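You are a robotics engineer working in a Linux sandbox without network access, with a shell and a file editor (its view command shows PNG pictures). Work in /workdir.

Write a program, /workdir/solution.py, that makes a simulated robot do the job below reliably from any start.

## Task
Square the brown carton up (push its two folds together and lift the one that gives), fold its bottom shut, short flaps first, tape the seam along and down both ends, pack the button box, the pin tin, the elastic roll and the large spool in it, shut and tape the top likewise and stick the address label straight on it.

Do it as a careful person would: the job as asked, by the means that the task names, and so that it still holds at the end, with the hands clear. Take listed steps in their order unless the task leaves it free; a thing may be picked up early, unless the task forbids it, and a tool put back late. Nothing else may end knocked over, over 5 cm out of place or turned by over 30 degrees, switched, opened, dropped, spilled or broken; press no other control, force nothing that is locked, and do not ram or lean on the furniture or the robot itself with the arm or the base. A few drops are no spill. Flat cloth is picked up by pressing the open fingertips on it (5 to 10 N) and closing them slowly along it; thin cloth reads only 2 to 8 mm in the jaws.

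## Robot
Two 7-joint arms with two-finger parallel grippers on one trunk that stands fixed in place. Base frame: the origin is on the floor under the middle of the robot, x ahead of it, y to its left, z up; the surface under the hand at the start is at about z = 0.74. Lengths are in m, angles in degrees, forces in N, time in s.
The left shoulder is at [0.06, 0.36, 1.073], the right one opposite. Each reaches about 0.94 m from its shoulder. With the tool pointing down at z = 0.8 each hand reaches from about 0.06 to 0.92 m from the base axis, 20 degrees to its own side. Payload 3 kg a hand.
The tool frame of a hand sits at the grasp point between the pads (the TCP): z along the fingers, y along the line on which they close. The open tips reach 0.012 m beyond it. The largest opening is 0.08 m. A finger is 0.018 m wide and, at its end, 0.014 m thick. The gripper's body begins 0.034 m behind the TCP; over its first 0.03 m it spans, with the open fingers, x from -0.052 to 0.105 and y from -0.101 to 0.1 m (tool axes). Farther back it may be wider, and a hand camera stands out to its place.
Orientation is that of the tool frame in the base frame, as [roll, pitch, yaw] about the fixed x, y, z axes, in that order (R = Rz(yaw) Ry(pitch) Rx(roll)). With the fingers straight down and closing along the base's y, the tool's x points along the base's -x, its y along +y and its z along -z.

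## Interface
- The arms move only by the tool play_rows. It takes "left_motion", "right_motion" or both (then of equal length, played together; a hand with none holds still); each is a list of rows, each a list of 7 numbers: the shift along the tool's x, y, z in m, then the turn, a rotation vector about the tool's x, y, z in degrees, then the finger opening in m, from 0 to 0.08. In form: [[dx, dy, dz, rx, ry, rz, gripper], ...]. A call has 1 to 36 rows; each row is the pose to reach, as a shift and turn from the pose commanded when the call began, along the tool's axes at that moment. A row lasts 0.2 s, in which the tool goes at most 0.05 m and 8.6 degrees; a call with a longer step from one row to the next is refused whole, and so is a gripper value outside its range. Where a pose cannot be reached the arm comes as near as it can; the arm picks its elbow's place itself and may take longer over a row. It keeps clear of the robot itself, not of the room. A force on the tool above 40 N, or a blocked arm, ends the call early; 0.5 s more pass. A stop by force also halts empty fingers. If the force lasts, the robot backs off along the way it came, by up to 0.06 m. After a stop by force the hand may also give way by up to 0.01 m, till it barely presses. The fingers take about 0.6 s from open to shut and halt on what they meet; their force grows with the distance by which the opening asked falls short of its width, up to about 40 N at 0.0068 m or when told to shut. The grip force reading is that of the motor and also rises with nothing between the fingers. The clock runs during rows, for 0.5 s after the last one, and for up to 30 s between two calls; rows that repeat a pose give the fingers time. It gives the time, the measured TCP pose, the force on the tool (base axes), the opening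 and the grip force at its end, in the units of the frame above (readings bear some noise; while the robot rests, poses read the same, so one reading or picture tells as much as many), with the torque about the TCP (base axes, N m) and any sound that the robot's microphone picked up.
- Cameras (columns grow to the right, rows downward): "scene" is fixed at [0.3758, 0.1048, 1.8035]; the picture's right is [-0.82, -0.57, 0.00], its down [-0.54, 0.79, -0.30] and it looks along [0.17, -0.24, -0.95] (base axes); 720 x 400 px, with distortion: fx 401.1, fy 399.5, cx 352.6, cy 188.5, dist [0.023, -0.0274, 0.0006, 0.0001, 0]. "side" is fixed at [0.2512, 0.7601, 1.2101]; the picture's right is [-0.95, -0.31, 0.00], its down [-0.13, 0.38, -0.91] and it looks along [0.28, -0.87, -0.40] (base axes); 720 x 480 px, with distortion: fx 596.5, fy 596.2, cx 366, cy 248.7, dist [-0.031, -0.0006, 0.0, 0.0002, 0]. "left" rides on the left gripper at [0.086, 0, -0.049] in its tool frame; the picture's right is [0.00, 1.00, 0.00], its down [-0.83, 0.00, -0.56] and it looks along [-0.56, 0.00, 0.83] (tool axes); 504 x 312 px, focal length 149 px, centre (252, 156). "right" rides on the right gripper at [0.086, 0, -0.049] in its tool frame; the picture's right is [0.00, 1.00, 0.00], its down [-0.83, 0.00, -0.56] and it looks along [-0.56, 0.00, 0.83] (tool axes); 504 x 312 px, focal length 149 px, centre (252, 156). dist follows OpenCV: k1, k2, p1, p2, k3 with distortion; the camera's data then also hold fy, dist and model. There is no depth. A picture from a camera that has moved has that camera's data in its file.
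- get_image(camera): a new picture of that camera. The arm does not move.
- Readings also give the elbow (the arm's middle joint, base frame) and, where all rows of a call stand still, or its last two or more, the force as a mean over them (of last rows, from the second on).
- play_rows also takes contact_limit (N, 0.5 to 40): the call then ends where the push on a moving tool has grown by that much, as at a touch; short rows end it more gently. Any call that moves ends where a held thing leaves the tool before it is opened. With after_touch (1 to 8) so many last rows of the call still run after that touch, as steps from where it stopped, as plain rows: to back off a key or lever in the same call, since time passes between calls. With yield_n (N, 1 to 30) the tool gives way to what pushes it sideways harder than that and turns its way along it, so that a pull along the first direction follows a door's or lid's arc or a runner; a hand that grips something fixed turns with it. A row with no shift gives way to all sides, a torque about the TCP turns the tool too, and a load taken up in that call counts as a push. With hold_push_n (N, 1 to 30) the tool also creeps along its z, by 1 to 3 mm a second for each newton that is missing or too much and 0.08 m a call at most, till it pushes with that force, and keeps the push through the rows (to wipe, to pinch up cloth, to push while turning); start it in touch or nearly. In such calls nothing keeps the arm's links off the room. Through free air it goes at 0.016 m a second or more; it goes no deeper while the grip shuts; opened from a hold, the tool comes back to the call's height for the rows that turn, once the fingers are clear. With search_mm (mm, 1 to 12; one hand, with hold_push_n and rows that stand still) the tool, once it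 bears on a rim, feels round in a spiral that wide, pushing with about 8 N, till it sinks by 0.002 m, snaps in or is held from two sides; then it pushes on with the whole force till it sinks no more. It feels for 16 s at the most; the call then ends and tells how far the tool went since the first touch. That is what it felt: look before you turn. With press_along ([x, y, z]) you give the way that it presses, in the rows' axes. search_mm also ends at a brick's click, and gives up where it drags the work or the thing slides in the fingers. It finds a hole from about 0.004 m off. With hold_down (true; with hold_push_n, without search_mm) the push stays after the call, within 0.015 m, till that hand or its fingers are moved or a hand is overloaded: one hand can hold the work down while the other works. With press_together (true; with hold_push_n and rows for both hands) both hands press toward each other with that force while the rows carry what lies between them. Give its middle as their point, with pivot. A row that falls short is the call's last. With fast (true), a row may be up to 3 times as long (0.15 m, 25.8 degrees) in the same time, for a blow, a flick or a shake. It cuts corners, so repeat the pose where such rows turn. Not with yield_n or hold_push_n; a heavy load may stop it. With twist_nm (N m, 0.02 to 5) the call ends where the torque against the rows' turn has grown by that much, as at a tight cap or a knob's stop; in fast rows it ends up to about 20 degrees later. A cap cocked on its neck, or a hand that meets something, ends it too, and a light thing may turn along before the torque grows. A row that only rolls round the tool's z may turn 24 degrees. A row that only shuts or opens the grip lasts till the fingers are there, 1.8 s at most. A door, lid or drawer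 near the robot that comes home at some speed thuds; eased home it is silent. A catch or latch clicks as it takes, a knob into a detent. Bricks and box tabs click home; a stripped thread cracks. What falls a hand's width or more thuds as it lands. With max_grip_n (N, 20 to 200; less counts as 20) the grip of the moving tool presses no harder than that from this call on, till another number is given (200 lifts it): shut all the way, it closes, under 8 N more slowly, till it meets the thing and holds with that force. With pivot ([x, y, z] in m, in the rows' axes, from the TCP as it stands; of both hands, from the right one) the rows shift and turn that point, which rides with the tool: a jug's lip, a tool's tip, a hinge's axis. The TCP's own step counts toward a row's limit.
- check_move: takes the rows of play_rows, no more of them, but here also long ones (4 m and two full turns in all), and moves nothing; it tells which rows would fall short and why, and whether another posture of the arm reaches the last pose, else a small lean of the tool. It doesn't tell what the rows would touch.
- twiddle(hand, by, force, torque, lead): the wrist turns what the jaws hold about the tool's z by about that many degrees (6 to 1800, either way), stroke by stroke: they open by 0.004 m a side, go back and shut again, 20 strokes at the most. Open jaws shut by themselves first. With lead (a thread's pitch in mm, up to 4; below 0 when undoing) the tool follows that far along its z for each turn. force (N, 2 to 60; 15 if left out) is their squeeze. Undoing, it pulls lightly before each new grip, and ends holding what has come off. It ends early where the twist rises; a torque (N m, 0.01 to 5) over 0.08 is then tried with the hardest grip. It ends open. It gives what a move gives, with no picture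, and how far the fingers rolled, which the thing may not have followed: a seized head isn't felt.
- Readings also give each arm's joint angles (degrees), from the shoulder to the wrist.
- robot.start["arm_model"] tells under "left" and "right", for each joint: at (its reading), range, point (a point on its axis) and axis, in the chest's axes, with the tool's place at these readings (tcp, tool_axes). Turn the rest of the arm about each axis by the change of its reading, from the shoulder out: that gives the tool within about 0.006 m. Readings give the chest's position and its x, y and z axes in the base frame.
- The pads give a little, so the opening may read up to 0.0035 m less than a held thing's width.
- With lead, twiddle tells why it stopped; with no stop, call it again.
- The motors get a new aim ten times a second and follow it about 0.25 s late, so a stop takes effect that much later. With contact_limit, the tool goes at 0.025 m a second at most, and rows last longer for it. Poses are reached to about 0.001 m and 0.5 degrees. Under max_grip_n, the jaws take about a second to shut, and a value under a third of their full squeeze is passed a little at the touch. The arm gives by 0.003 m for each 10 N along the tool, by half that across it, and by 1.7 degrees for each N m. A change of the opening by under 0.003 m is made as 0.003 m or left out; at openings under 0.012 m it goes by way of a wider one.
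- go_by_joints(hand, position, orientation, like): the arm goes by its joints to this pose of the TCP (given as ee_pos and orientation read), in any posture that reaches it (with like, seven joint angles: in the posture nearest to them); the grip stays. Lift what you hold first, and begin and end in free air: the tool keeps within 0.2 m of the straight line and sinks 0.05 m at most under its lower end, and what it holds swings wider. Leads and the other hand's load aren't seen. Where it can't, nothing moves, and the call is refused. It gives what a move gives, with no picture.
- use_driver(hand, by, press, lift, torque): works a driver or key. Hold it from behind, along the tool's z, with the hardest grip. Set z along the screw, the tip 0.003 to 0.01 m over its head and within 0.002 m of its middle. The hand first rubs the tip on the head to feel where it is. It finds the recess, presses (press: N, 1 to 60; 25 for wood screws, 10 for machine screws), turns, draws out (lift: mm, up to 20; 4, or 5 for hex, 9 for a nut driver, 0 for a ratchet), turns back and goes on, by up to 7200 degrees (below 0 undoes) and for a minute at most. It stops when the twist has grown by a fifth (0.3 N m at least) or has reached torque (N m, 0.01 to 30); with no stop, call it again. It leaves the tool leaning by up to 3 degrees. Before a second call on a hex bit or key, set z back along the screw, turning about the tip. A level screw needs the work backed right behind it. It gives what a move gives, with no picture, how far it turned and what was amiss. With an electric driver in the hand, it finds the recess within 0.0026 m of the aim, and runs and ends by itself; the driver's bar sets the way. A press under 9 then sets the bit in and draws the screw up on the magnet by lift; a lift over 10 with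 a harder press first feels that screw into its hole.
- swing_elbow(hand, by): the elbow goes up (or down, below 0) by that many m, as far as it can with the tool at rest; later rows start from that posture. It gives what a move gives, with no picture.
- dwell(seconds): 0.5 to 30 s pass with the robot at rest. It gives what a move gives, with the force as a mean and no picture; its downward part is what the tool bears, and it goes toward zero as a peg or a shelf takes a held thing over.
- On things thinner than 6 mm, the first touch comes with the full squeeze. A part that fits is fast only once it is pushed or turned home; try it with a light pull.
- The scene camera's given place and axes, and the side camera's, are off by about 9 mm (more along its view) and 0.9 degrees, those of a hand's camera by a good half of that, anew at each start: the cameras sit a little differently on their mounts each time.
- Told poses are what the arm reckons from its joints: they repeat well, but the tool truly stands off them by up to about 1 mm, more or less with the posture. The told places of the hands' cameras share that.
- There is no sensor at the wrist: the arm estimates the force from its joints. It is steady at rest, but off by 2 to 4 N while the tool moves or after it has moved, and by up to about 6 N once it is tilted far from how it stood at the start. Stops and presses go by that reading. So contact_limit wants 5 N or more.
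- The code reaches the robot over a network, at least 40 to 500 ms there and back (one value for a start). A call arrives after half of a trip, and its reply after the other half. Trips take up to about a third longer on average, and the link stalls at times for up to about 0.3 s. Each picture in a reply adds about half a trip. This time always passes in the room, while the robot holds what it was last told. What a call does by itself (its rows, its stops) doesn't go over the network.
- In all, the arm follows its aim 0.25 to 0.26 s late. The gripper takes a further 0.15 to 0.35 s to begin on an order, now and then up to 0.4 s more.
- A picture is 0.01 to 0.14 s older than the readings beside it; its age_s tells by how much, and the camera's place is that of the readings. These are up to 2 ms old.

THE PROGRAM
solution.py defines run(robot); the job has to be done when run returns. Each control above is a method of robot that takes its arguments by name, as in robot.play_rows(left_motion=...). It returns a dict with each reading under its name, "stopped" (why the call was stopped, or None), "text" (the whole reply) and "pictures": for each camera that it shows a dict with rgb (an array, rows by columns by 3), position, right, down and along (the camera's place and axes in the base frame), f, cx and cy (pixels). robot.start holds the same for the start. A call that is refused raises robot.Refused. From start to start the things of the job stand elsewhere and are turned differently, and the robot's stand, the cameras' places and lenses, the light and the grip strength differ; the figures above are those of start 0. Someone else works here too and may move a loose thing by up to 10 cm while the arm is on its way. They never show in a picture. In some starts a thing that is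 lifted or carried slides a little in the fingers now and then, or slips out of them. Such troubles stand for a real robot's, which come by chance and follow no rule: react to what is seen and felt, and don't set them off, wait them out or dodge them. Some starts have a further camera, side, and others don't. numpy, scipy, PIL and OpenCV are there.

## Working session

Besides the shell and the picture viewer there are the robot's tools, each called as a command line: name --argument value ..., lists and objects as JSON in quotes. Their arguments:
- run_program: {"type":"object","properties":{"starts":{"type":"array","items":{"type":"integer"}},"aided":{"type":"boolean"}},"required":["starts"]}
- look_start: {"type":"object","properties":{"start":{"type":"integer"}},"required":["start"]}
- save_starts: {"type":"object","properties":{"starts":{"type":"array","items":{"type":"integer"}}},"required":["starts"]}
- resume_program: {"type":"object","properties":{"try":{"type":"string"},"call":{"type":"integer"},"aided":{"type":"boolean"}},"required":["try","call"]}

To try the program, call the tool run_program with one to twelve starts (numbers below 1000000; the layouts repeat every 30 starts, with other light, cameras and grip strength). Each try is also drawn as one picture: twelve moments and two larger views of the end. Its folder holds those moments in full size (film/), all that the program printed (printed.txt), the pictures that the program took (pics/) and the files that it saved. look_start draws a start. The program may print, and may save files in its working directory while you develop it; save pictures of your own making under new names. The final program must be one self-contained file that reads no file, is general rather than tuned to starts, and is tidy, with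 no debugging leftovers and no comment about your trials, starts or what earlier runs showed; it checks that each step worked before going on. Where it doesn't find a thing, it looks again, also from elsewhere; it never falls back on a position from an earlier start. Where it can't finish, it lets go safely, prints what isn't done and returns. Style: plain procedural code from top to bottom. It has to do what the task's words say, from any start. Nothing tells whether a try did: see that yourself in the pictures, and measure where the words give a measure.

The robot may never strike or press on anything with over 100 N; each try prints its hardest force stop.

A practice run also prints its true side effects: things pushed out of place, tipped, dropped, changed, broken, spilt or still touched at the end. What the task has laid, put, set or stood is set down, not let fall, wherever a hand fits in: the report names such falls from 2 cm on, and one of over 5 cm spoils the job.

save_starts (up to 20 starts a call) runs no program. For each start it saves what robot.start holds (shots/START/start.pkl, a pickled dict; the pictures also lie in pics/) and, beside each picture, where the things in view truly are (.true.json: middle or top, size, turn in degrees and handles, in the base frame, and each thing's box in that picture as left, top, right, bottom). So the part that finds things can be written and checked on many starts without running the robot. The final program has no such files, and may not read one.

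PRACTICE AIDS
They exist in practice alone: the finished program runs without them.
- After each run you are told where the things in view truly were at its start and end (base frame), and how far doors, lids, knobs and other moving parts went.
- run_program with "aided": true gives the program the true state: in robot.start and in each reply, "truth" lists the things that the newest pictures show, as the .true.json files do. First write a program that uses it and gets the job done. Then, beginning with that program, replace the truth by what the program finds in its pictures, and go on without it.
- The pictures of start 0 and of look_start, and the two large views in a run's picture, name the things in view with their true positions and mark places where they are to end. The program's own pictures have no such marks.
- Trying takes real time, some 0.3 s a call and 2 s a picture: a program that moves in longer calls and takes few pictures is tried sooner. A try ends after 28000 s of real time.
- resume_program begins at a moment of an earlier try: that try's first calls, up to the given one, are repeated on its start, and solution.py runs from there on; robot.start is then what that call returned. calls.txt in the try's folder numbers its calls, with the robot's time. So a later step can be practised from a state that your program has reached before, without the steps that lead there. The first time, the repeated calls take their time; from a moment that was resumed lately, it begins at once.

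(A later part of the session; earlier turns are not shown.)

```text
truly, at the end (base frame, m): brown carton middle [0.603, -0.149, 0.792], turned 1.0 degrees; button box middle [0.665, -0.208, 0.759], turned 2.0 degrees; brown carton inside top [0.604, -0.22, 0.748], turned 1.0 degrees; pin tin middle [0.544, -0.211, 0.757], turned -179.0 degrees; elastic roll middle [0.605, -0.244, 0.755], turned -91.0 degrees; large spool middle [0.597, -0.18, 0.771], turned -115.0 degrees; address label middle [0.605, -0.223, 0.845], turned -88.0 degrees; notions board middle [0.59, 0.1, 0.744], turned -90.0 degrees; red tape gun middle [0.661, -0.519, 0.769], turned 10.0 degrees; brown carton front top flap middle [0.604, -0.184, 0.843], turned to 90.3 degrees (shut 90.0, open 0.0); label feeder middle [0.794, 0.07, 0.777], turned -90.0 degrees; brown carton back top flap middle [0.608, -0.256, 0.843], turned to 90.2 degrees (shut 90.0, open 0.0); brown carton back wall middle [0.609, -0.292, 0.792], turned to 91.4 degrees (shut 90.0, open 0.0); orange shorts middle [0.775, -0.744, 0.782], its own corners (two of the hem, then the upper outer ends) [[0.727, -0.717, 0.741], [0.762, -0.801, 0.741], [0.813, -0.769, 0.744], [0.812, -0.719, 0.741]], the middle of its top edge [0.849, -0.725, 0.742], 19% lying open; brown carton left top flap middle [0.54, -0.221, 0.839], turned to 90.0 degrees (shut 90.0, open 0.0); brown carton right top flap middle [0.672, -0.22, 0.839], turned to 90.0 degrees (shut 90.0, open 0.0)
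truly, parts that move: brown carton back wall turns from 90 (shut) to 0 (open) degrees: 178 at the start, 45.4 to 178 on the way, 91.4 at the end; brown carton back bottom flap turns from 90 (shut) to 0 (open) degrees: 0 at the start, -0.2 to 90.4 on the way, 90 at the end; brown carton right bottom flap turns from 90 (shut) to 0 (open) degrees: -0 at the start, -0 to 150.1 on the way, 89.7 at the end; brown carton front bottom flap turns from 90 (shut) to 0 (open) degrees: 0 at the start, -0.7 to 90.4 on the way, 90 at the end; brown carton back top flap turns from 90 (shut) to 0 (open) degrees: 0 at the start, -149.8 to 90.3 on the way, 90.2 at the end; brown carton left wall turns from 90 (shut) to 0 (open) degrees: 2 at the start, 2 to 134.6 on the way, 88.6 at the end; brown carton left bottom flap turns from 90 (shut) to 0 (open) degrees: 0 at the start, 0 to 156.3 on the way, 89.7 at the end; brown carton front top flap turns from 90 (shut) to 0 (open) degrees: 0 at the start, -151.7 to 90.3 on the way, 90.3 at the end
cps {1: 15, 2: 48, 3: 61, 4: 113, 5: 174, 6: 195, 7: 297, 8: 331, 9: 382, 10: 434, 11: 466} t=1047

start 56: the program ran to its end; ended at 1108 s after 529 calls; force stops 1, the hardest at 40 N; side effects: button box was let fall 4 cm into its place; pin tin was let fall 4 cm into its place; elastic roll was let fall 3 cm into its place; picture: runs/099_start56/film.png
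truly, at the start (base frame, m): brown carton middle [0.552, -0.135, 0.742], turned -70.0 degrees; button box middle [0.494, 0.066, 0.76], turned 5.0 degrees; brown carton inside top [0.51, -0.15, 0.813], turned -70.0 degrees; pin tin middle [0.598, 0.069, 0.758], turned -3.0 degrees; elastic roll middle [0.491, 0.154, 0.76], turned 2.0 degrees; large spool middle [0.595, 0.157, 0.776], turned 2.0 degrees; address label middle [0.736, 0.146, 0.815], turned -93.0 degrees; brown carton back wall middle [0.6, -0.266, 0.751], turned to 178.0 degrees (shut 90.0, open 0.0); brown carton back top flap middle [0.681, -0.237, 0.751], turned to 0.0 degrees (shut 90.0, open 0.0); brown carton back bottom flap middle [0.519, -0.296, 0.751], turned to 0.0 degrees (shut 90.0, open 0.0); notions board middle [0.545, 0.112, 0.744], turned 2.0 degrees; red tape gun middle [0.572, -0.489, 0.769], turned 10.0 degrees; grey cardigan middle [0.745, 0.359, 0.768], its own corners (two of the hem, then the upper outer ends) [[0.753, 0.433, 0.743], [0.815, 0.28, 0.743], [0.744, 0.304, 0.745], [0.688, 0.361, 0.742]], the middle of its top edge [0.803, 0.386, 0.742], 16% lying open; label feeder middle [0.762, 0.145, 0.777], turned -93.0 degrees; brown carton left wall middle [0.541, -0.106, 0.748], turned to 2.0 degrees (shut 90.0, open 0.0); brown carton front top flap middle [0.633, -0.105, 0.742], turned to 0.0 degrees (shut 90.0, open 0.0)
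truly, at the end (base frame, m): brown carton middle [0.578, -0.139, 0.792], turned 6.0 degrees; button box middle [0.644, -0.193, 0.759], turned 4.0 degrees; brown carton inside top [0.586, -0.21, 0.748], turned 6.0 degrees; pin tin middle [0.529, -0.206, 0.757], turned -175.0 degrees; elastic roll middle [0.587, -0.243, 0.755], turned 6.0 degrees; large spool middle [0.583, -0.189, 0.771], turned 7.0 degrees; address label middle [0.586, -0.209, 0.845], turned -84.0 degrees; brown carton left top flap middle [0.521, -0.217, 0.839], turned to 89.9 degrees (shut 90.0, open 0.0); brown carton front top flap middle [0.582, -0.174, 0.843], turned to 90.3 degrees (shut 90.0, open 0.0); brown carton back top flap middle [0.591, -0.246, 0.843], turned to 90.2 degrees (shut 90.0, open 0.0); brown carton left wall middle [0.485, -0.221, 0.792], turned to 89.4 degrees (shut 90.0, open 0.0); brown carton back wall middle [0.595, -0.281, 0.792], turned to 90.6 degrees (shut 90.0, open 0.0); brown carton right top flap middle [0.652, -0.203, 0.839], turned to 89.9 degrees (shut 90.0, open 0.0); brown carton left bottom flap middle [0.521, -0.217, 0.745], turned to 89.7 degrees (shut 90.0, open 0.0); brown carton front bottom flap middle [0.582, -0.174, 0.742], turned to 90.0 degrees (shut 90.0, open 0.0); brown carton back bottom flap middle [0.591, -0.246, 0.742], turned to 90.0 degrees (shut 90.0, open 0.0)
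truly, parts that move: brown carton back wall turns from 90 (shut) to 0 (open) degrees: 178 at the start, 45 to 178 on the way, 90.6 at the end; brown carton back top flap turns from 90 (shut) to 0 (open) degrees: 0 at the start, -152.8 to 90.3 on the way, 90.2 at the end; brown carton back bottom flap turns from 90 (shut) to 0 (open) degrees: 0 at the start, -0.2 to 90.4 on the way, 90 at the end; brown carton left wall turns from 90 (shut) to 0 (open) degrees: 2 at the start, 2 to 135 on the way, 89.4 at the end; brown carton front top flap turns from 90 (shut) to 0 (open) degrees: 0 at the start, -152.7 to 90.3 on the way, 90.3 at the end; brown carton front bottom flap turns from 90 (shut) to 0 (open) degrees: 0 at the start, -0.2 to 90.3 on the way, 90 at the end; brown carton left bottom flap turns from 90 (shut) to 0 (open) degrees: 0 at the start, 0 to 155.9 on the way, 89.7 at the end; brown carton left top flap turns from 90 (shut) to 0 (open) degrees: 0 at the start, 0 to 142.7 on the way, 89.9 at the end
TROUBLE in labelling call 527 : stopped in row 30 (right hand): the force on the tool passed its limit at 40 N (the readings are from after the stop); the commanded pose is now the measured one ['stick_label:1693', 'lay_label:1576', 'move:203']
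cps {1: 15, 2: 48, 3: 61, 4: 113, 5: 223, 6: 244, 7: 364, 8: 398, 9: 448, 10: 501} t=1107

start 57: the program ran to its end; ended at 997 s after 467 calls; force stops 0; side effects: button box was let fall 4 cm into its place; pin tin was let fall 2 cm into its place; elastic roll was let fall 3 cm into its place; picture: runs/099_start57/film.png
truly, at the start (base frame, m): brown carton middle [0.641, -0.184, 0.742], turned -110.0 degrees; button box middle [0.496, 0.102, 0.76], turned -87.0 degrees; brown carton inside top [0.599, -0.169, 0.813], turned -110.0 degrees; pin tin middle [0.496, -0.002, 0.758], turned -95.0 degrees; elastic roll middle [0.584, 0.102, 0.76], turned -90.0 degrees; large spool middle [0.584, -0.002, 0.776], turned -90.0 degrees; address label middle [0.743, 0.065, 0.815], turned -100.0 degrees; brown carton back bottom flap middle [0.512, -0.286, 0.751], turned to 0.0 degrees (shut 90.0, open 0.0); brown carton right bottom flap middle [0.506, -0.316, 0.744], turned to -0.0 degrees (shut 90.0, open 0.0); grey cardigan middle [0.745, 0.259, 0.768], its own corners (two of the hem, then the upper outer ends) [[0.753, 0.333, 0.743], [0.815, 0.18, 0.743], [0.744, 0.205, 0.745], [0.688, 0.261, 0.742]], the middle of its top edge [0.803, 0.287, 0.742], 16% lying open; brown carton back wall middle [0.594, -0.316, 0.751], turned to 178.0 degrees (shut 90.0, open 0.0); brown carton front bottom flap middle [0.56, -0.155, 0.742], turned to 0.0 degrees (shut 90.0, open 0.0); notions board middle [0.54, 0.05, 0.744], turned -90.0 degrees; brown carton left bottom flap middle [0.573, -0.128, 0.748], turned to 0.0 degrees (shut 90.0, open 0.0); brown carton left wall middle [0.651, -0.156, 0.748], turned to 2.0 degrees (shut 90.0, open 0.0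); label feeder middle [0.769, 0.061, 0.777], turned -100.0 degrees
truly, at the end (base frame, m): brown carton middle [0.572, -0.136, 0.792], turned 2.0 degrees; button box middle [0.633, -0.192, 0.759], turned 4.0 degrees; brown carton inside top [0.575, -0.208, 0.748], turned 2.0 degrees; pin tin middle [0.516, -0.199, 0.757], turned -177.0 degrees; elastic roll middle [0.575, -0.236, 0.755], turned -87.0 degrees; large spool middle [0.573, -0.182, 0.771], turned -86.0 degrees; address label middle [0.576, -0.21, 0.845], turned -87.0 degrees; red tape gun middle [0.628, -0.557, 0.769], turned 12.0 degrees; notions board middle [0.54, 0.05, 0.744], turned -90.0 degrees; brown carton front top flap middle [0.573, -0.172, 0.843], turned to 90.3 degrees (shut 90.0, open 0.0); brown carton back top flap middle [0.579, -0.244, 0.843], turned to 90.2 degrees (shut 90.0, open 0.0); label feeder middle [0.768, 0.061, 0.777], turned -100.0 degrees; grey cardigan middle [0.745, 0.259, 0.768], its own corners (two of the hem, then the upper outer ends) [[0.753, 0.333, 0.743], [0.815, 0.18, 0.743], [0.744, 0.205, 0.745], [0.688, 0.261, 0.742]], the middle of its top edge [0.803, 0.287, 0.742], 16% lying open; brown carton back wall middle [0.581, -0.28, 0.792], turned to 91.1 degrees (shut 90.0, open 0.0); brown carton left top flap middle [0.51, -0.21, 0.839], turned to 90.0 degrees (shut 90.0, open 0.0); brown carton right top flap middle [0.642, -0.206, 0.839], turned to 90.0 degrees (shut 90.0, open 0.0)
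truly, parts that move: brown carton back bottom flap turns from 90 (shut) to 0 (open) degrees: 0 at the start, -0.4 to 90.3 on the way, 90 at the end; brown carton right bottom flap turns from 90 (shut) to 0 (open) degrees: -0 at the start, -0 to 150.4 on the way, 89.7 at the end; brown carton back wall turns from 90 (shut) to 0 (open) degrees: 178 at the start, 45 to 178 on the way, 91.1 at the end; brown carton front bottom flap turns from 90 (shut) to 0 (open) degrees: 0 at the start, 0 to 90.3 on the way, 90 at the end; brown carton left bottom flap turns from 90 (shut) to 0 (open) degrees: 0 at the start, 0 to 153.3 on the way, 89.7 at the end; brown carton left wall turns from 90 (shut) to 0 (open) degrees: 2 at the start, 2 to 135 on the way, 88.9 at the end; brown carton back top flap turns from 90 (shut) to 0 (open) degrees: 0 at the start, -150.4 to 90.4 on the way, 90.2 at the end; brown carton front top flap turns from 90 (shut) to 0 (open) degrees: 0 at the start, -152.3 to 90.3 on the way, 90.3 at the end
cps {1: 15, 2: 48, 3: 61, 4: 114, 5: 169, 6: 190, 7: 291, 8: 325, 9: 377, 10: 435, 11: 467} t=996
```

```bash
cd /workdir; ls; wc -l src/*.py; cat src/10_base.py
```

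```text
old
pics
runs
shots
solution.py
src
start0
w
  266 src/10_base.py
  290 src/20_vision.py
  163 src/30_things.py
  216 src/40_finding.py
  217 src/50_carton.py
  205 src/60_tape.py
  147 src/70_pack.py
   66 src/80_label.py
  150 src/90_run.py
 1720 total
"""Set up a flat carton, tape its bottom, pack four notions in it, tape its top and label it."""
import re

import cv2
import numpy as np
from scipy.optimize import least_squares
from scipy.spatial.transform import Rotation

X, Y, Z = np.eye(3)
HANDS = ("left", "right")
SIDE = {"left": 1, "right": -1}

TABLE = 0.74
TIP = 0.012                      # the fingertips reach this far beyond the TCP
HALF_LONG, HALF_SHORT = 0.102, 0.072   # from the carton's middle to the mid-planes of its walls
WALL, FLAP, CARD = 0.101, 0.07, 0.0035
UPRIGHT, BOTTOM_UP = 0.105, 0.172      # the height of the long flaps' hinges, either way up
HOME = (0, 5, 0, 125, 0, 50, 0)          # joint angles with the elbow up and the tool down
ASIDE = np.array([0.42, 0.45, 1.1])      # where the left hand leaves the whole table to the right one

# The robot, its last reply, the poses and openings last commanded, and what has been found so far.
S = {}


class Trouble(Exception):
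    """A step did not work."""


class Lost(Trouble):
    """What a hand held has left its fingers."""


# ---------------------------------------------------------------- geometry

def vec(*values):
    return np.array(values, float)


def unit(v):
    return np.asarray(v, float) / np.linalg.norm(v)


def rot(axis, degrees):
    return Rotation.from_rotvec(unit(axis) * np.radians(degrees)).as_matrix()


def heading(yaw):
    return vec(np.cos(np.radians(yaw)), np.sin(np.radians(yaw)), 0)


def wrap(angle, period=360):
    return (angle + period / 2) % period - period / 2


def at(p, z):
    return vec(p[0], p[1], z)


def frame(z, x):
    z = unit(z)
    x = unit(x - z * (x @ z))
    return np.c_[x, np.cross(z, x), z]


def aim(yaw, slope):
    """The tool pointing towards yaw, slope degrees below the horizon, its camera on top."""
    return rot(Z, yaw) @ rot(Y, slope) @ frame(X, Z)


def down(yaw=0):
    """The tool pointing straight down, its camera looking towards yaw."""
    return rot(Z, yaw) @ frame(-Z, -X)


def angle_between(A, B):
    return np.degrees(Rotation.from_matrix(A.T @ B).magnitude())


def yaw_of(direction):
    return np.degrees(np.arctan2(direction[1], direction[0]))


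def wrist_turn(hand, A, B):
    """The turn about the upright from A to B that stays within the wrist's range; 0 unless both point down."""
    if max(A[2, 2], B[2, 2]) > -0.8:
        return 0.0
    middle = -65 * SIDE[hand]
    return wrap(yaw_of(-B[:, 0]) - middle) - wrap(yaw_of(-A[:, 0]) - middle)


def blend(hand, a, b, share):
    spin = wrist_turn(hand, a[1], b[1])
    rest = Rotation.from_matrix(a[1].T @ rot(Z, -spin) @ b[1]).as_rotvec()
    return a[0] + (b[0] - a[0]) * share, rot(Z, spin * share) @ a[1] @ Rotation.from_rotvec(rest * share).as_matrix()


def fingertips(R, opening):
    """The outer corners of the two fingertips, from the TCP."""
    return np.array([[x, y * (opening / 2 + 0.014), TIP] for x in (0.009, -0.009) for y in (1, -1)]) @ R.T


def lowest_point(R, opening):
    corners = fingertips(R, opening)
    return corners[corners[:, 2] < corners[:, 2].min() + 1e-4].mean(0)


# ---------------------------------------------------------------- moving

def measured(hand):
    reply = S["reply"]
    return (np.array(reply[hand + "_ee_pos"]),
            Rotation.from_euler("xyz", reply[hand + "_orientation"], degrees=True).as_matrix())


def force(hand):
    return np.array(S["reply"][hand + "_force"])


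def width(hand):
    return S["reply"][hand + "_width"]


def place_of(hand):
    return S["pose"][hand][0]


def turn_of(hand):
    return S["pose"][hand][1]


def take_reply(reply):
    S["reply"] = reply
    S["heard"] += " ".join(line for line in reply["text"].split("\n") if line.startswith("heard"))


def plan_rows(paths, step, turn):
    """Cuts the hands' lists of waypoints (position, orientation[, opening]) into rows of equal number."""
    now = {hand: S["pose"][hand] for hand in paths}
    opening = dict(S["opening"])
    rows = {hand: [] for hand in paths}
    for i in range(max(len(path) for path in paths.values())):
        goal, count = {}, 1
        for hand, path in paths.items():
            p, R, *grip = path[min(i, len(path) - 1)]
            goal[hand] = (now[hand][0] if p is None else p, now[hand][1] if R is None else R)
            opening[hand] = grip[0] if grip else opening[hand]
            A, B = now[hand][1], goal[hand][1]
            spin = wrist_turn(hand, A, B)
            count = max(count, np.linalg.norm(goal[hand][0] - now[hand][0]) / step,
                        (abs(spin) + angle_between(rot(Z, spin) @ A, B)) / turn)
        count = int(np.ceil(count - 1e-6))
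        for hand in paths:
            rows[hand] += [blend(hand, now[hand], goal[hand], k / count) + (opening[hand],)
                           for k in range(1, count + 1)]
        now = goal
    return rows


def catch_up(hand, rows):
    """The rows, cut down to a row's longest step, for a hand that has fallen behind them."""
    last, cut = S["pose"][hand], []
    for p, R, grip in rows:
        share = 1 / max(1, np.linalg.norm(p - last[0]) / 0.049, angle_between(last[1], R) / 8.3)
        last = blend(hand, last, (p, R), share)
        cut.append(last + (grip,))
    return cut


def move(left=None, right=None, step=0.045, turn=8.0, hold=0, may_stop=False, **options):
    """Takes the hands through their waypoints together. Tells whether it was stopped, where it may be."""
    paths = {hand: path if isinstance(path, list) else [path]
             for hand, path in zip(HANDS, (left, right)) if path is not None}
    rows = {hand: r + r[-1:] * hold for hand, r in plan_rows(paths, step, turn).items()}
    total, first = len(next(iter(rows.values()))), 0
    while first < total:
        end = first + 1
        while end < min(total, first + 36) and all(angle_between(turn_of(h), rows[h][end][1]) < 170 for h in rows):
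            end += 1
        motions = {}
        for hand in rows:
            p0, R0 = S["pose"][hand]
            motions[hand + "_motion"] = [
                np.r_[R0.T @ (p - p0), np.degrees(Rotation.from_matrix(R0.T @ R).as_rotvec()), grip].tolist()
                for p, R, grip in rows[hand][first:end]]
        take_reply(S["robot"].play_rows(**motions, **options))
        stopped = S["reply"]["stopped"]
        if stopped or "is now the measured one" in S["reply"]["text"]:
            S["pose"] = {hand: measured(hand) for hand in HANDS}
        slip = re.search(r"row (\d+) \((left|right) hand\): the held thing left", S["reply"]["text"])
        if slip and slip[2] not in S["picked"] and not S["lifted"]:
            # A flap has slid off the fingers, as it may.
            return move(**{hand: rows[hand][first + int(slip[1]) - 1:] for hand in rows}, may_stop=may_stop, **options)
        short = dict(re.findall(r"(left|right) hand out of reach.*?row (\d+)", S["reply"]["text"]))
        end = min([end] + [first + int(row) for row in short.values()])
        for hand in rows:
            p, R, S["opening"][hand] = rows[hand][end - 1]
            if hand in short and not stopped and np.linalg.norm(measured(hand)[0] - p) > 0.012:
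                stopped = "a pose is out of reach"
            S["pose"][hand] = measured(hand) if stopped or hand in short else (p, R)
            if hand in short:
                rows[hand][end:] = catch_up(hand, rows[hand][end:])
        if stopped and not may_stop:
            raise (Lost if "left the tool" in stopped else Trouble)(stopped)
        if stopped:
            return True
        first = end
    return False


def go(hand, p=None, R=None, opening=None, **options):
    return move(**{hand: (p, R) if opening is None else (p, R, opening)}, **options)


def shift(hand, by, **options):
    return go(hand, place_of(hand) + by, **options)


def both(poses, **options):
    """Moves through a list of {hand: waypoint}."""
    return move(**{hand: [pose[hand] for pose in poses] for hand in HANDS}, **options)


def touch(hand, by, limit=6, step=0.003):
    """Moves until something is felt."""
    if not shift(hand, by, step=step, contact_limit=limit, may_stop=True):
        raise Trouble(f"the {hand} hand felt nothing where it should have")


def reach(hand, p, R, posture=HOME):
    """Goes through free air by the joints, so that the arm ends near a known posture."""
    orientation = Rotation.from_matrix(R).as_euler("xyz", degrees=True)
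    try:
        take_reply(S["robot"].go_by_joints(hand=hand, position=p.tolist(), orientation=orientation.tolist(),
                                           like=list(posture)))
    except S["robot"].Refused:
        go(hand, p, R)
    else:
        S["pose"][hand] = measured(hand)
        if S["reply"]["stopped"]:
            raise (Lost if "left the tool" in S["reply"]["stopped"] else Trouble)(S["reply"]["stopped"])


def within_reach(hand, p):
    """Whether the hand, pointing down, gets to a place over the table."""
    return np.hypot(p[0] - 0.06, p[1] - 0.36 * SIDE[hand]) < 0.79


def put_back(hand):
    """Sets what the hand holds down where it was picked up."""
    p, R = S["picked"][hand]
    move(**{hand: [(p + 0.1 * Z, R), (p + 0.03 * Z, R)]}, step=0.02)
    go(hand, p, R, step=0.003, hold=1, contact_limit=10, may_stop=True)
    del S["picked"][hand]
    go(hand, opening=min(width(hand) + 0.028, 0.08), hold=4, max_grip_n=200)
    go(hand, p + 0.1 * Z, R, step=0.02)


def wait(seconds):
    take_reply(S["robot"].dwell(seconds=seconds))


def begin(robot):
    S.update(robot=robot, reply=robot.start, heard="", wood={}, picked={}, lifted=False, waiting=list(ITEMS))
    S["mount"] = {hand: np.zeros(6) for hand in HANDS}
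    S["pose"] = {hand: measured(hand) for hand in HANDS}
    S["opening"] = {hand: 0.08 for hand in HANDS}
```

```bash
cd /workdir; cat src/90_run.py; cat w/full.py; cat w/lg.py; cat w/dev.py
```

```text
# ---------------------------------------------------------------- the job

def find_things():
    survey()
    plan_places()


def open_carton():
    rest("left")
    for _ in range(5):
        drag_flat()
        see_carton(THINGS["flat carton"])
        off = S["carton"] - S["flat spot"]
        if np.hypot(*off[:2]) < 0.02 and abs(off[2]) < 3.5:
            break
    else:
        raise Trouble("the flat carton does not slide to its place")
    opened = 0
    for _ in range(3):
        square_up(opened)
        opened = see_tube()
        if opened > 70:
            return
    raise Trouble("the carton does not stay square")


def turn_bottom_up():
    tip_over(HALF_LONG + CARD / 2, (-0.02, 0.042), -25, (0.0735, 0.155, 0.1205))
    S["carton"] = at(S["carton"], 90)
    see_carton(carton(BOTTOM_UP, 0, 0))


def swing_to(height, short, goal):
    for _ in range(3):
        swing_round(height, goal)
        see_carton(carton(height, 0, short))
        off = S["carton"] - goal
        if np.hypot(*off[:2]) < 0.012 and abs(off[2]) < 6:
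            return
    raise Trouble("the carton does not slide to its place")


def fold_shut(height, square_x):
    fold_short_flaps(height)
    see_carton(carton(height, 0, 50))
    for _ in range(3):
        crease_short_flaps(height)
        views = see_carton(carton(height, 0, 85))
        if flap_angles(views, height, 0, 85, X).min() >= 78:
            break
    else:
        raise Trouble("the short flaps do not stay down")
    swing_to(height, 85, taping_place(square_x))
    shut_long_flaps(height)


def tape_shut(height):
    for attempt in range(3):
        if attempt:
            shut_long_flaps(height)
        bring_gun(height)
        whole = False
        try:
            whole = tape_seam(height)
            put_back("right")
        except Lost:
            find_lost_gun()
            take_gun()
            put_back("right")
        del S["gun's place"]
        if seam_is_taped(see_carton(carton(height, 90, 90)), height) and (whole or attempt == 2):
            return
    raise Trouble("the tape does not cover the seam")


def turn_upright():
    tip_over(HALF_SHORT + CARD / 2, (-0.02, 0.02), -25, (0.1205, 0.172, 0.104))
    tip_over(HALF_SHORT + CARD / 2, (-0.03, 0.02), -80, (0.104, 0.132, 0.0535))
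    see_carton(carton(UPRIGHT, 0, 0))


def pack_all():
    farthest = PACKING["button box"][3]
    if not within_reach("left", S["carton"] + farthest) and within_reach("left", S["pack spot"] + farthest):
        swing_to(UPRIGHT, 0, S["pack spot"])
    spread_long_flaps()
    see_carton(carton(UPRIGHT, -87, 0))
    hand = "left" if within_reach("left", S["carton"] + farthest - 0.005 * X) else "right"
    if hand == "right":
        go("left", ASIDE)
    shares = {}
    for name in ITEMS:
        shares = pack(hand, name, shares)
    see_carton(carton(UPRIGHT, -87, 0))


def stand_flaps_up():
    go("left", ASIDE)
    for side in (-1, 1):
        raise_long_flap(side)
    see_carton(carton(UPRIGHT, 0, 0))
    swing_to(UPRIGHT, 0, at(S["spot"], 90))


def stick_label():
    take_label()
    lay_label()
    if not label_is_straight(see_carton(carton(UPRIGHT, 90, 90))):
        raise Trouble("the label is not to be seen lying straight on the carton")


def let_go():
    """Sets down what the hands hold, opens them and lifts them clear."""
    if S["lifted"]:
        move(**{hand: (place_of(hand) - 0.15 * Z, None) for hand in HANDS}, step=0.004, contact_limit=8, may_stop=True)
        move(**{hand: (place_of(hand) + 0.04 * SIDE[hand] * Y, None) for hand in HANDS}, step=0.005, may_stop=True)
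    for hand in HANDS:
        if hand not in S["picked"]:
            go(hand, opening=max(width(hand), 0.03), hold=3, may_stop=True)
        go(hand, at(place_of(hand), max(place_of(hand)[2], 1.03)), step=0.02, may_stop=True)
    for hand in list(S["picked"]):
        go(hand, at(S["picked"][hand][0], 1.0), S["picked"][hand][1], step=0.02)
        put_back(hand)


STEPS = (("finding the things", find_things),
         ("squaring the carton up", open_carton),
         ("turning it bottom up", turn_bottom_up),
         ("folding its bottom shut", lambda: fold_shut(BOTTOM_UP, 0.601)),
         ("taping its bottom", lambda: tape_shut(BOTTOM_UP)),
         ("turning it upright", turn_upright),
         ("packing", pack_all),
         ("standing its flaps up", stand_flaps_up),
         ("folding its top shut", lambda: fold_shut(UPRIGHT, 0.579)),
         ("taping its top", lambda: tape_shut(UPRIGHT)),
         ("labelling", stick_label))


def run(robot):
    begin(robot)
    for done, (_, step) in enumerate(STEPS):
        try:
            step()
        except (Trouble, robot.Refused) as trouble:
            print(f"Stopped: {trouble}. Not done: {', '.join(name for name, _ in STEPS[done:])}.")
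            try:
                let_go()
            except (Trouble, robot.Refused) as trouble:
                print(f"The hands could not be cleared: {trouble}.")
            return
"""dev wrapper: runs the steps with logging, checkpoints and vision errors against the truth"""
from head import *
import head,traceback,time,os
TN={'tape gun':'red tape gun','label':'address label','board':'notions board'}
def thing_truth(T,n):
    if n=='fallen spool': n='large spool'
    if n=='flat carton':
        t=T.get('brown carton')
        return t and vec(*(np.array(t['centre'])+0.07*heading(t['yaw']))[:2],t['yaw']+90)
    t=T.get(TN.get(n,n))
    return t and vec(*t['centre'][:2],t['yaw']+90*(n=='label'))
def carton_truth(T,near):
    t=T.get('brown carton')
    if not t: return None
    c=np.array(t['centre'])
    if c[2]<0.75:
        w=[x['now'] for n,x in T.items() if n.endswith('wall') and 'now' in x];a=min(min(x,180-x) for x in w) if w else 0
        return vec(*(c+0.072*np.cos(np.radians(a))*heading(t['yaw']))[:2],near[2]+wrap(t['yaw']+90-near[2],180))
    d=heading(t['yaw']+90);return vec(*(c+d*0.072*np.sign((at(near,0)-at(c,0))@d))[:2],near[2]+wrap(t['yaw']-near[2],180))
def err(p,t):
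    if t is None: return '?'
    d=p-t;return '%.1f,%.1f,%.1f°'%(d[0]*1e3,d[1]*1e3,wrap(d[2],180))
def hook(fix):
    f0=m.fit;a0=m.flap_angles
    def fit(views,thing,pose,span,turn):
        p,s=f0(views,thing,pose,span,turn);n=[k for k,v in m.THINGS.items() if v[0].shape==thing[0].shape and np.allclose(v[0][:,:2],thing[0][:,:2])]
        caller=sys._getframe(1).f_code.co_name
        T=head.spy.truth;t=thing_truth(T,n[0]) if n else carton_truth(T,p)
        dev.log(f'   FIT {n[0] if n else "carton"} {caller} {np.round(p,3)} s={s:.2f} err={err(p,t)}',dev.tline(head.spy))
        if fix and t is not None and not n and caller!='find':
            d=p-t;d[2]=wrap(d[2],180)
            if s<m.GOOD-0.1 or np.hypot(*d[:2])>0.009 or abs(d[2])>5: print('FIXED',head.spy.n,round(s,2),err(p,t));return p-d,1
        return p,s
    def flap_angles(*a):
        r=a0(*a);dev.log('   FLAPS',r);return r
    def logged(name):
        f=getattr(m,name)
        def g(*a):
            r=f(*a);dev.log('   VAL',name,{k:round(float(r[k]),3) for k in('blue','yellow','grey')} if isinstance(r,dict) else (int(r[0]),int(np.argmax(r[1])),round(float(r[1].max()),2)) if name=='gun_seat' else r);return r
        setattr(m,name,g)
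    for n in('gun_seat','colours_in_carton','sits_alike','tape_seam','seam_is_taped'): logged(n)
    m.fit=fit;m.flap_angles=flap_angles
def go_on(robot,cp=None,first=0,last=99,fix=True):
    spy=setup(robot,cp);hook(fix)
    for i,(name,step) in enumerate(m.STEPS):
        if not first<=i<=last: continue
        try: step()
        except (m.Trouble,robot.Refused) as e:
            print('TROUBLE in',name,'call',spy.n,':',str(e)[:200],[f'{f.name}:{f.lineno}' for f in traceback.extract_tb(e.__traceback__)][1:4]);shot('trouble',*HANDS);break
        if i==0: dev.log('   SURVEY edge %.3f '%S['edge'],' | '.join(n+' '+err(S[n],thing_truth(spy.truth,n)) for n in (*m.AREAS,*m.ITEMS)),{k:S[k] for k in('flat spot','spot','tape spot')})
        pickle_cp(spy,i+1)
    print('cps',cps,'t=%.0f'%S['reply']['time'])
cps={}
def pickle_cp(spy,i):
    import pickle
    pickle.dump({k:v for k,v in S.items() if k!='robot'}|{'_truth':spy.truth,'_n':spy.n},open(f'cp_{i}.pkl','wb'));cps[i]=spy.n;dev.log('=== checkpoint',i,spy.n)
"""lg.py run_start a b [keep]: compact log between two calls"""
import re,sys
f,a,b=sys.argv[1].replace('.','_start'),int(sys.argv[2]),int(sys.argv[3]);keep=sys.argv[4] if len(sys.argv)>4 else ''
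on=False;lastC=None
for l in open(f'/workdir/runs/{f}/log.txt'):
    m=re.match(r'#(\d+) ',l)
    if m: on=a<=int(m[1])<=b
    if not on: continue
    l=l.rstrip()
    if 'j' not in keep: l=re.sub(r' j\[[^]]*\]','',l)
    if 'e' not in keep: l=re.sub(r' e1\.\d+','',l)
    if 'f' not in keep: l=re.sub(r' [BWT][a-z]=-?\d+','',l)
    if 'FIT' in l and 'v' not in keep: continue
    l=re.sub(r'\(the readings are from after the stop\); |; the commanded pose[^C~|]*|stopped in | the commanded pose is now the measured one|, approached as far as the arm can| \(1 is at the shoulder\)| by as much as was asked','',l)
    c=re.search(r' C\[[^]]*\] \S+',l)
    if c:
        if c[0]==lastC: l=l.replace(c[0],'')
        lastC=c[0]
    l=re.sub(r'\[ +','[',l);l=re.sub(r' +\]',']',l);l=re.sub(r'(?<![\d.])0\.(\d)',r'.\1',l);l=re.sub(r' t=\d+','',l) if 't' not in keep else l
    print(' '.join(l.split())[:260])
"""dev harness: builds the program from src/, logs, saves pictures and state"""
import glob,os,pickle,sys,types,time,numpy as np,cv2
np.set_printoptions(precision=4,suppress=True,linewidth=220)
def source(): return '\n\n'.join(open(f).read().rstrip('\n')+'\n' for f in sorted(glob.glob('/workdir/src/*.py')))
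def build(src=None):
    m=types.ModuleType('m');exec(compile(src or source(),'main','exec'),m.__dict__);return m
def log(*a):
    with open('log.txt','a') as f: print(*a,file=f)
class Spy:
    def __init__(s,robot,m,verbose=True):
        s.last={};s.r=robot;s.m=m;s.start=robot.start;s.Refused=robot.Refused;s.n=0;s.truth={};s.tag='';s.verbose=verbose;s.k=0;s.note(robot.start)
    def note(s,r):
        s.now={t['name']:t for t in r.get('truth',[])};s.truth.update(s.now)
    def __getattr__(s,name):
        f=getattr(s.r,name)
        def g(**kw):
            try: r=f(**kw)
            except s.Refused as e: log('   REFUSED',name,kw.get('hand'),str(e)[:300]);raise
            s.n+=1;s.note(r)
            fr=sys._getframe(1);names=[]
            while fr and len(names)<6:
                if fr.f_code.co_filename in('main',) or fr.f_code.co_filename.endswith('solution.py'): names.append((fr.f_code.co_name,fr.f_lineno))
                fr=fr.f_back
            names=[n for n in names if n[0] not in('move','go','shift','both','touch','wait','look','by_joints','g','<listcomp>')]
            where='%s:%d'%names[0] if names else ''
            if name=='get_image':
                c=kw['camera'];p=dict(r['pictures'][c]);s.k+=1;fn='p%03d_%s_%s'%(s.n,c[0],s.tag or names[0][0])
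                cv2.imwrite(fn+'.png',p.pop('rgb')[:,:,::-1]);pickle.dump(dict(pic=p,truth=dict(s.truth),now=list(s.now),hand=c,fix=s.m.S.get('fix'),opening=s.m.S['opening'].get(c),width=s.m.S['reply'].get(c+'_width'),tool=s.m.measured(c) if c in('left','right') else None,mount=s.m.S.get('mount'),state={k:v for k,v in s.m.S.items() if k not in('robot','reply','pose','opening','heard')},keys=list(r)),open(fn+'.pkl','wb'))
            elif 'time' in r and s.verbose:
                hs=[h for h in('left','right') if h+'_motion' in kw or kw.get('hand')==h]
                o=f"#{s.n} t={r['time']:.0f} {where} "
                for h in hs: o+=f"{h[0].upper()}{np.round(r[h+'_ee_pos'],3)} F{np.round(r[h+'_force']).astype(int)} w{r[h+'_width']*1000:.1f}{'/%d'%r[h+'_finger_force'] if r[h+'_finger_force']>3 else ''} j{np.round(r[h+'_joint angles']).astype(int)} e{r[h+'_elbow'][2]:.2f} "
                ex=[l for l in r['text'].split('\n') if not l.startswith(('stops so far','time','left_','right_','chest','left joints','right joints'))]
                o=' '.join(o.split())
                log(o,('!! '+' | '.join(ex)[:300]) if ex else '',tline(s))
            return r
        return g
def show(spy,tag=''): print(tag,tline(spy))
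def tline(spy):
    o=[]
    for n,t in spy.now.items():
        if n=='brown carton': o.insert(0,f"C{t['centre']} {t['yaw']:.0f}/{t['tilt']}")
        elif n in('button box','pin tin','elastic roll','large spool','red tape gun','address label'):
            key=(tuple(t['centre']),t['yaw'],t['tilt']);old=spy.last.get(n)
            if old and (np.abs(np.array(old[0])-key[0]).max()>0.0015 or abs(old[2]-key[2])>3): o.append(f"~{n.split()[-1]}{t['centre']}/{t['yaw']:.0f}/{t['tilt']}")
            spy.last[n]=key
        elif 'now' in t and abs(t['now'])>1.5: o.append({'wall':'W','bottom':'B','top':'T'}[n.split()[3]]+n.split()[2][0]+f"={t['now']:.0f}")
    return ' '.join(o[:1]+sorted(o[1:])).replace(', ',',')
def checkpoint(spy,name):
    S=spy.m.S;t=S['reply']['time']
    pickle.dump({k:v for k,v in S.items() if k not in('robot',)}|{'_truth':spy.truth,'_n':spy.n},open(f'cp_{name}.pkl','wb'))
    print(f'=== checkpoint {name} at call {spy.n} t={t:.1f}')
def restore(spy,path):
    d=pickle.load(open(path,'rb'));T=d.pop('_truth');T.update(spy.now);spy.truth=T;spy.n=d.pop('_n');spy.m.S.update(d);spy.m.S['robot']=spy
    if 'left_ee_pos' in spy.start:
        e=max(np.linalg.norm(np.array(spy.start[h+'_ee_pos'])-d['reply'][h+'_ee_pos']) for h in('left','right'))
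        if e>0.003: raise SystemExit(f'checkpoint mismatch {e}')
def loadpic(f):
    f=f[:-4] if f[-4]=='.' else f
    d=pickle.load(open(f+'.pkl','rb'));p=d['pic'];p['rgb']=np.ascontiguousarray(cv2.imread(f+'.png')[:,:,::-1]);return d
```

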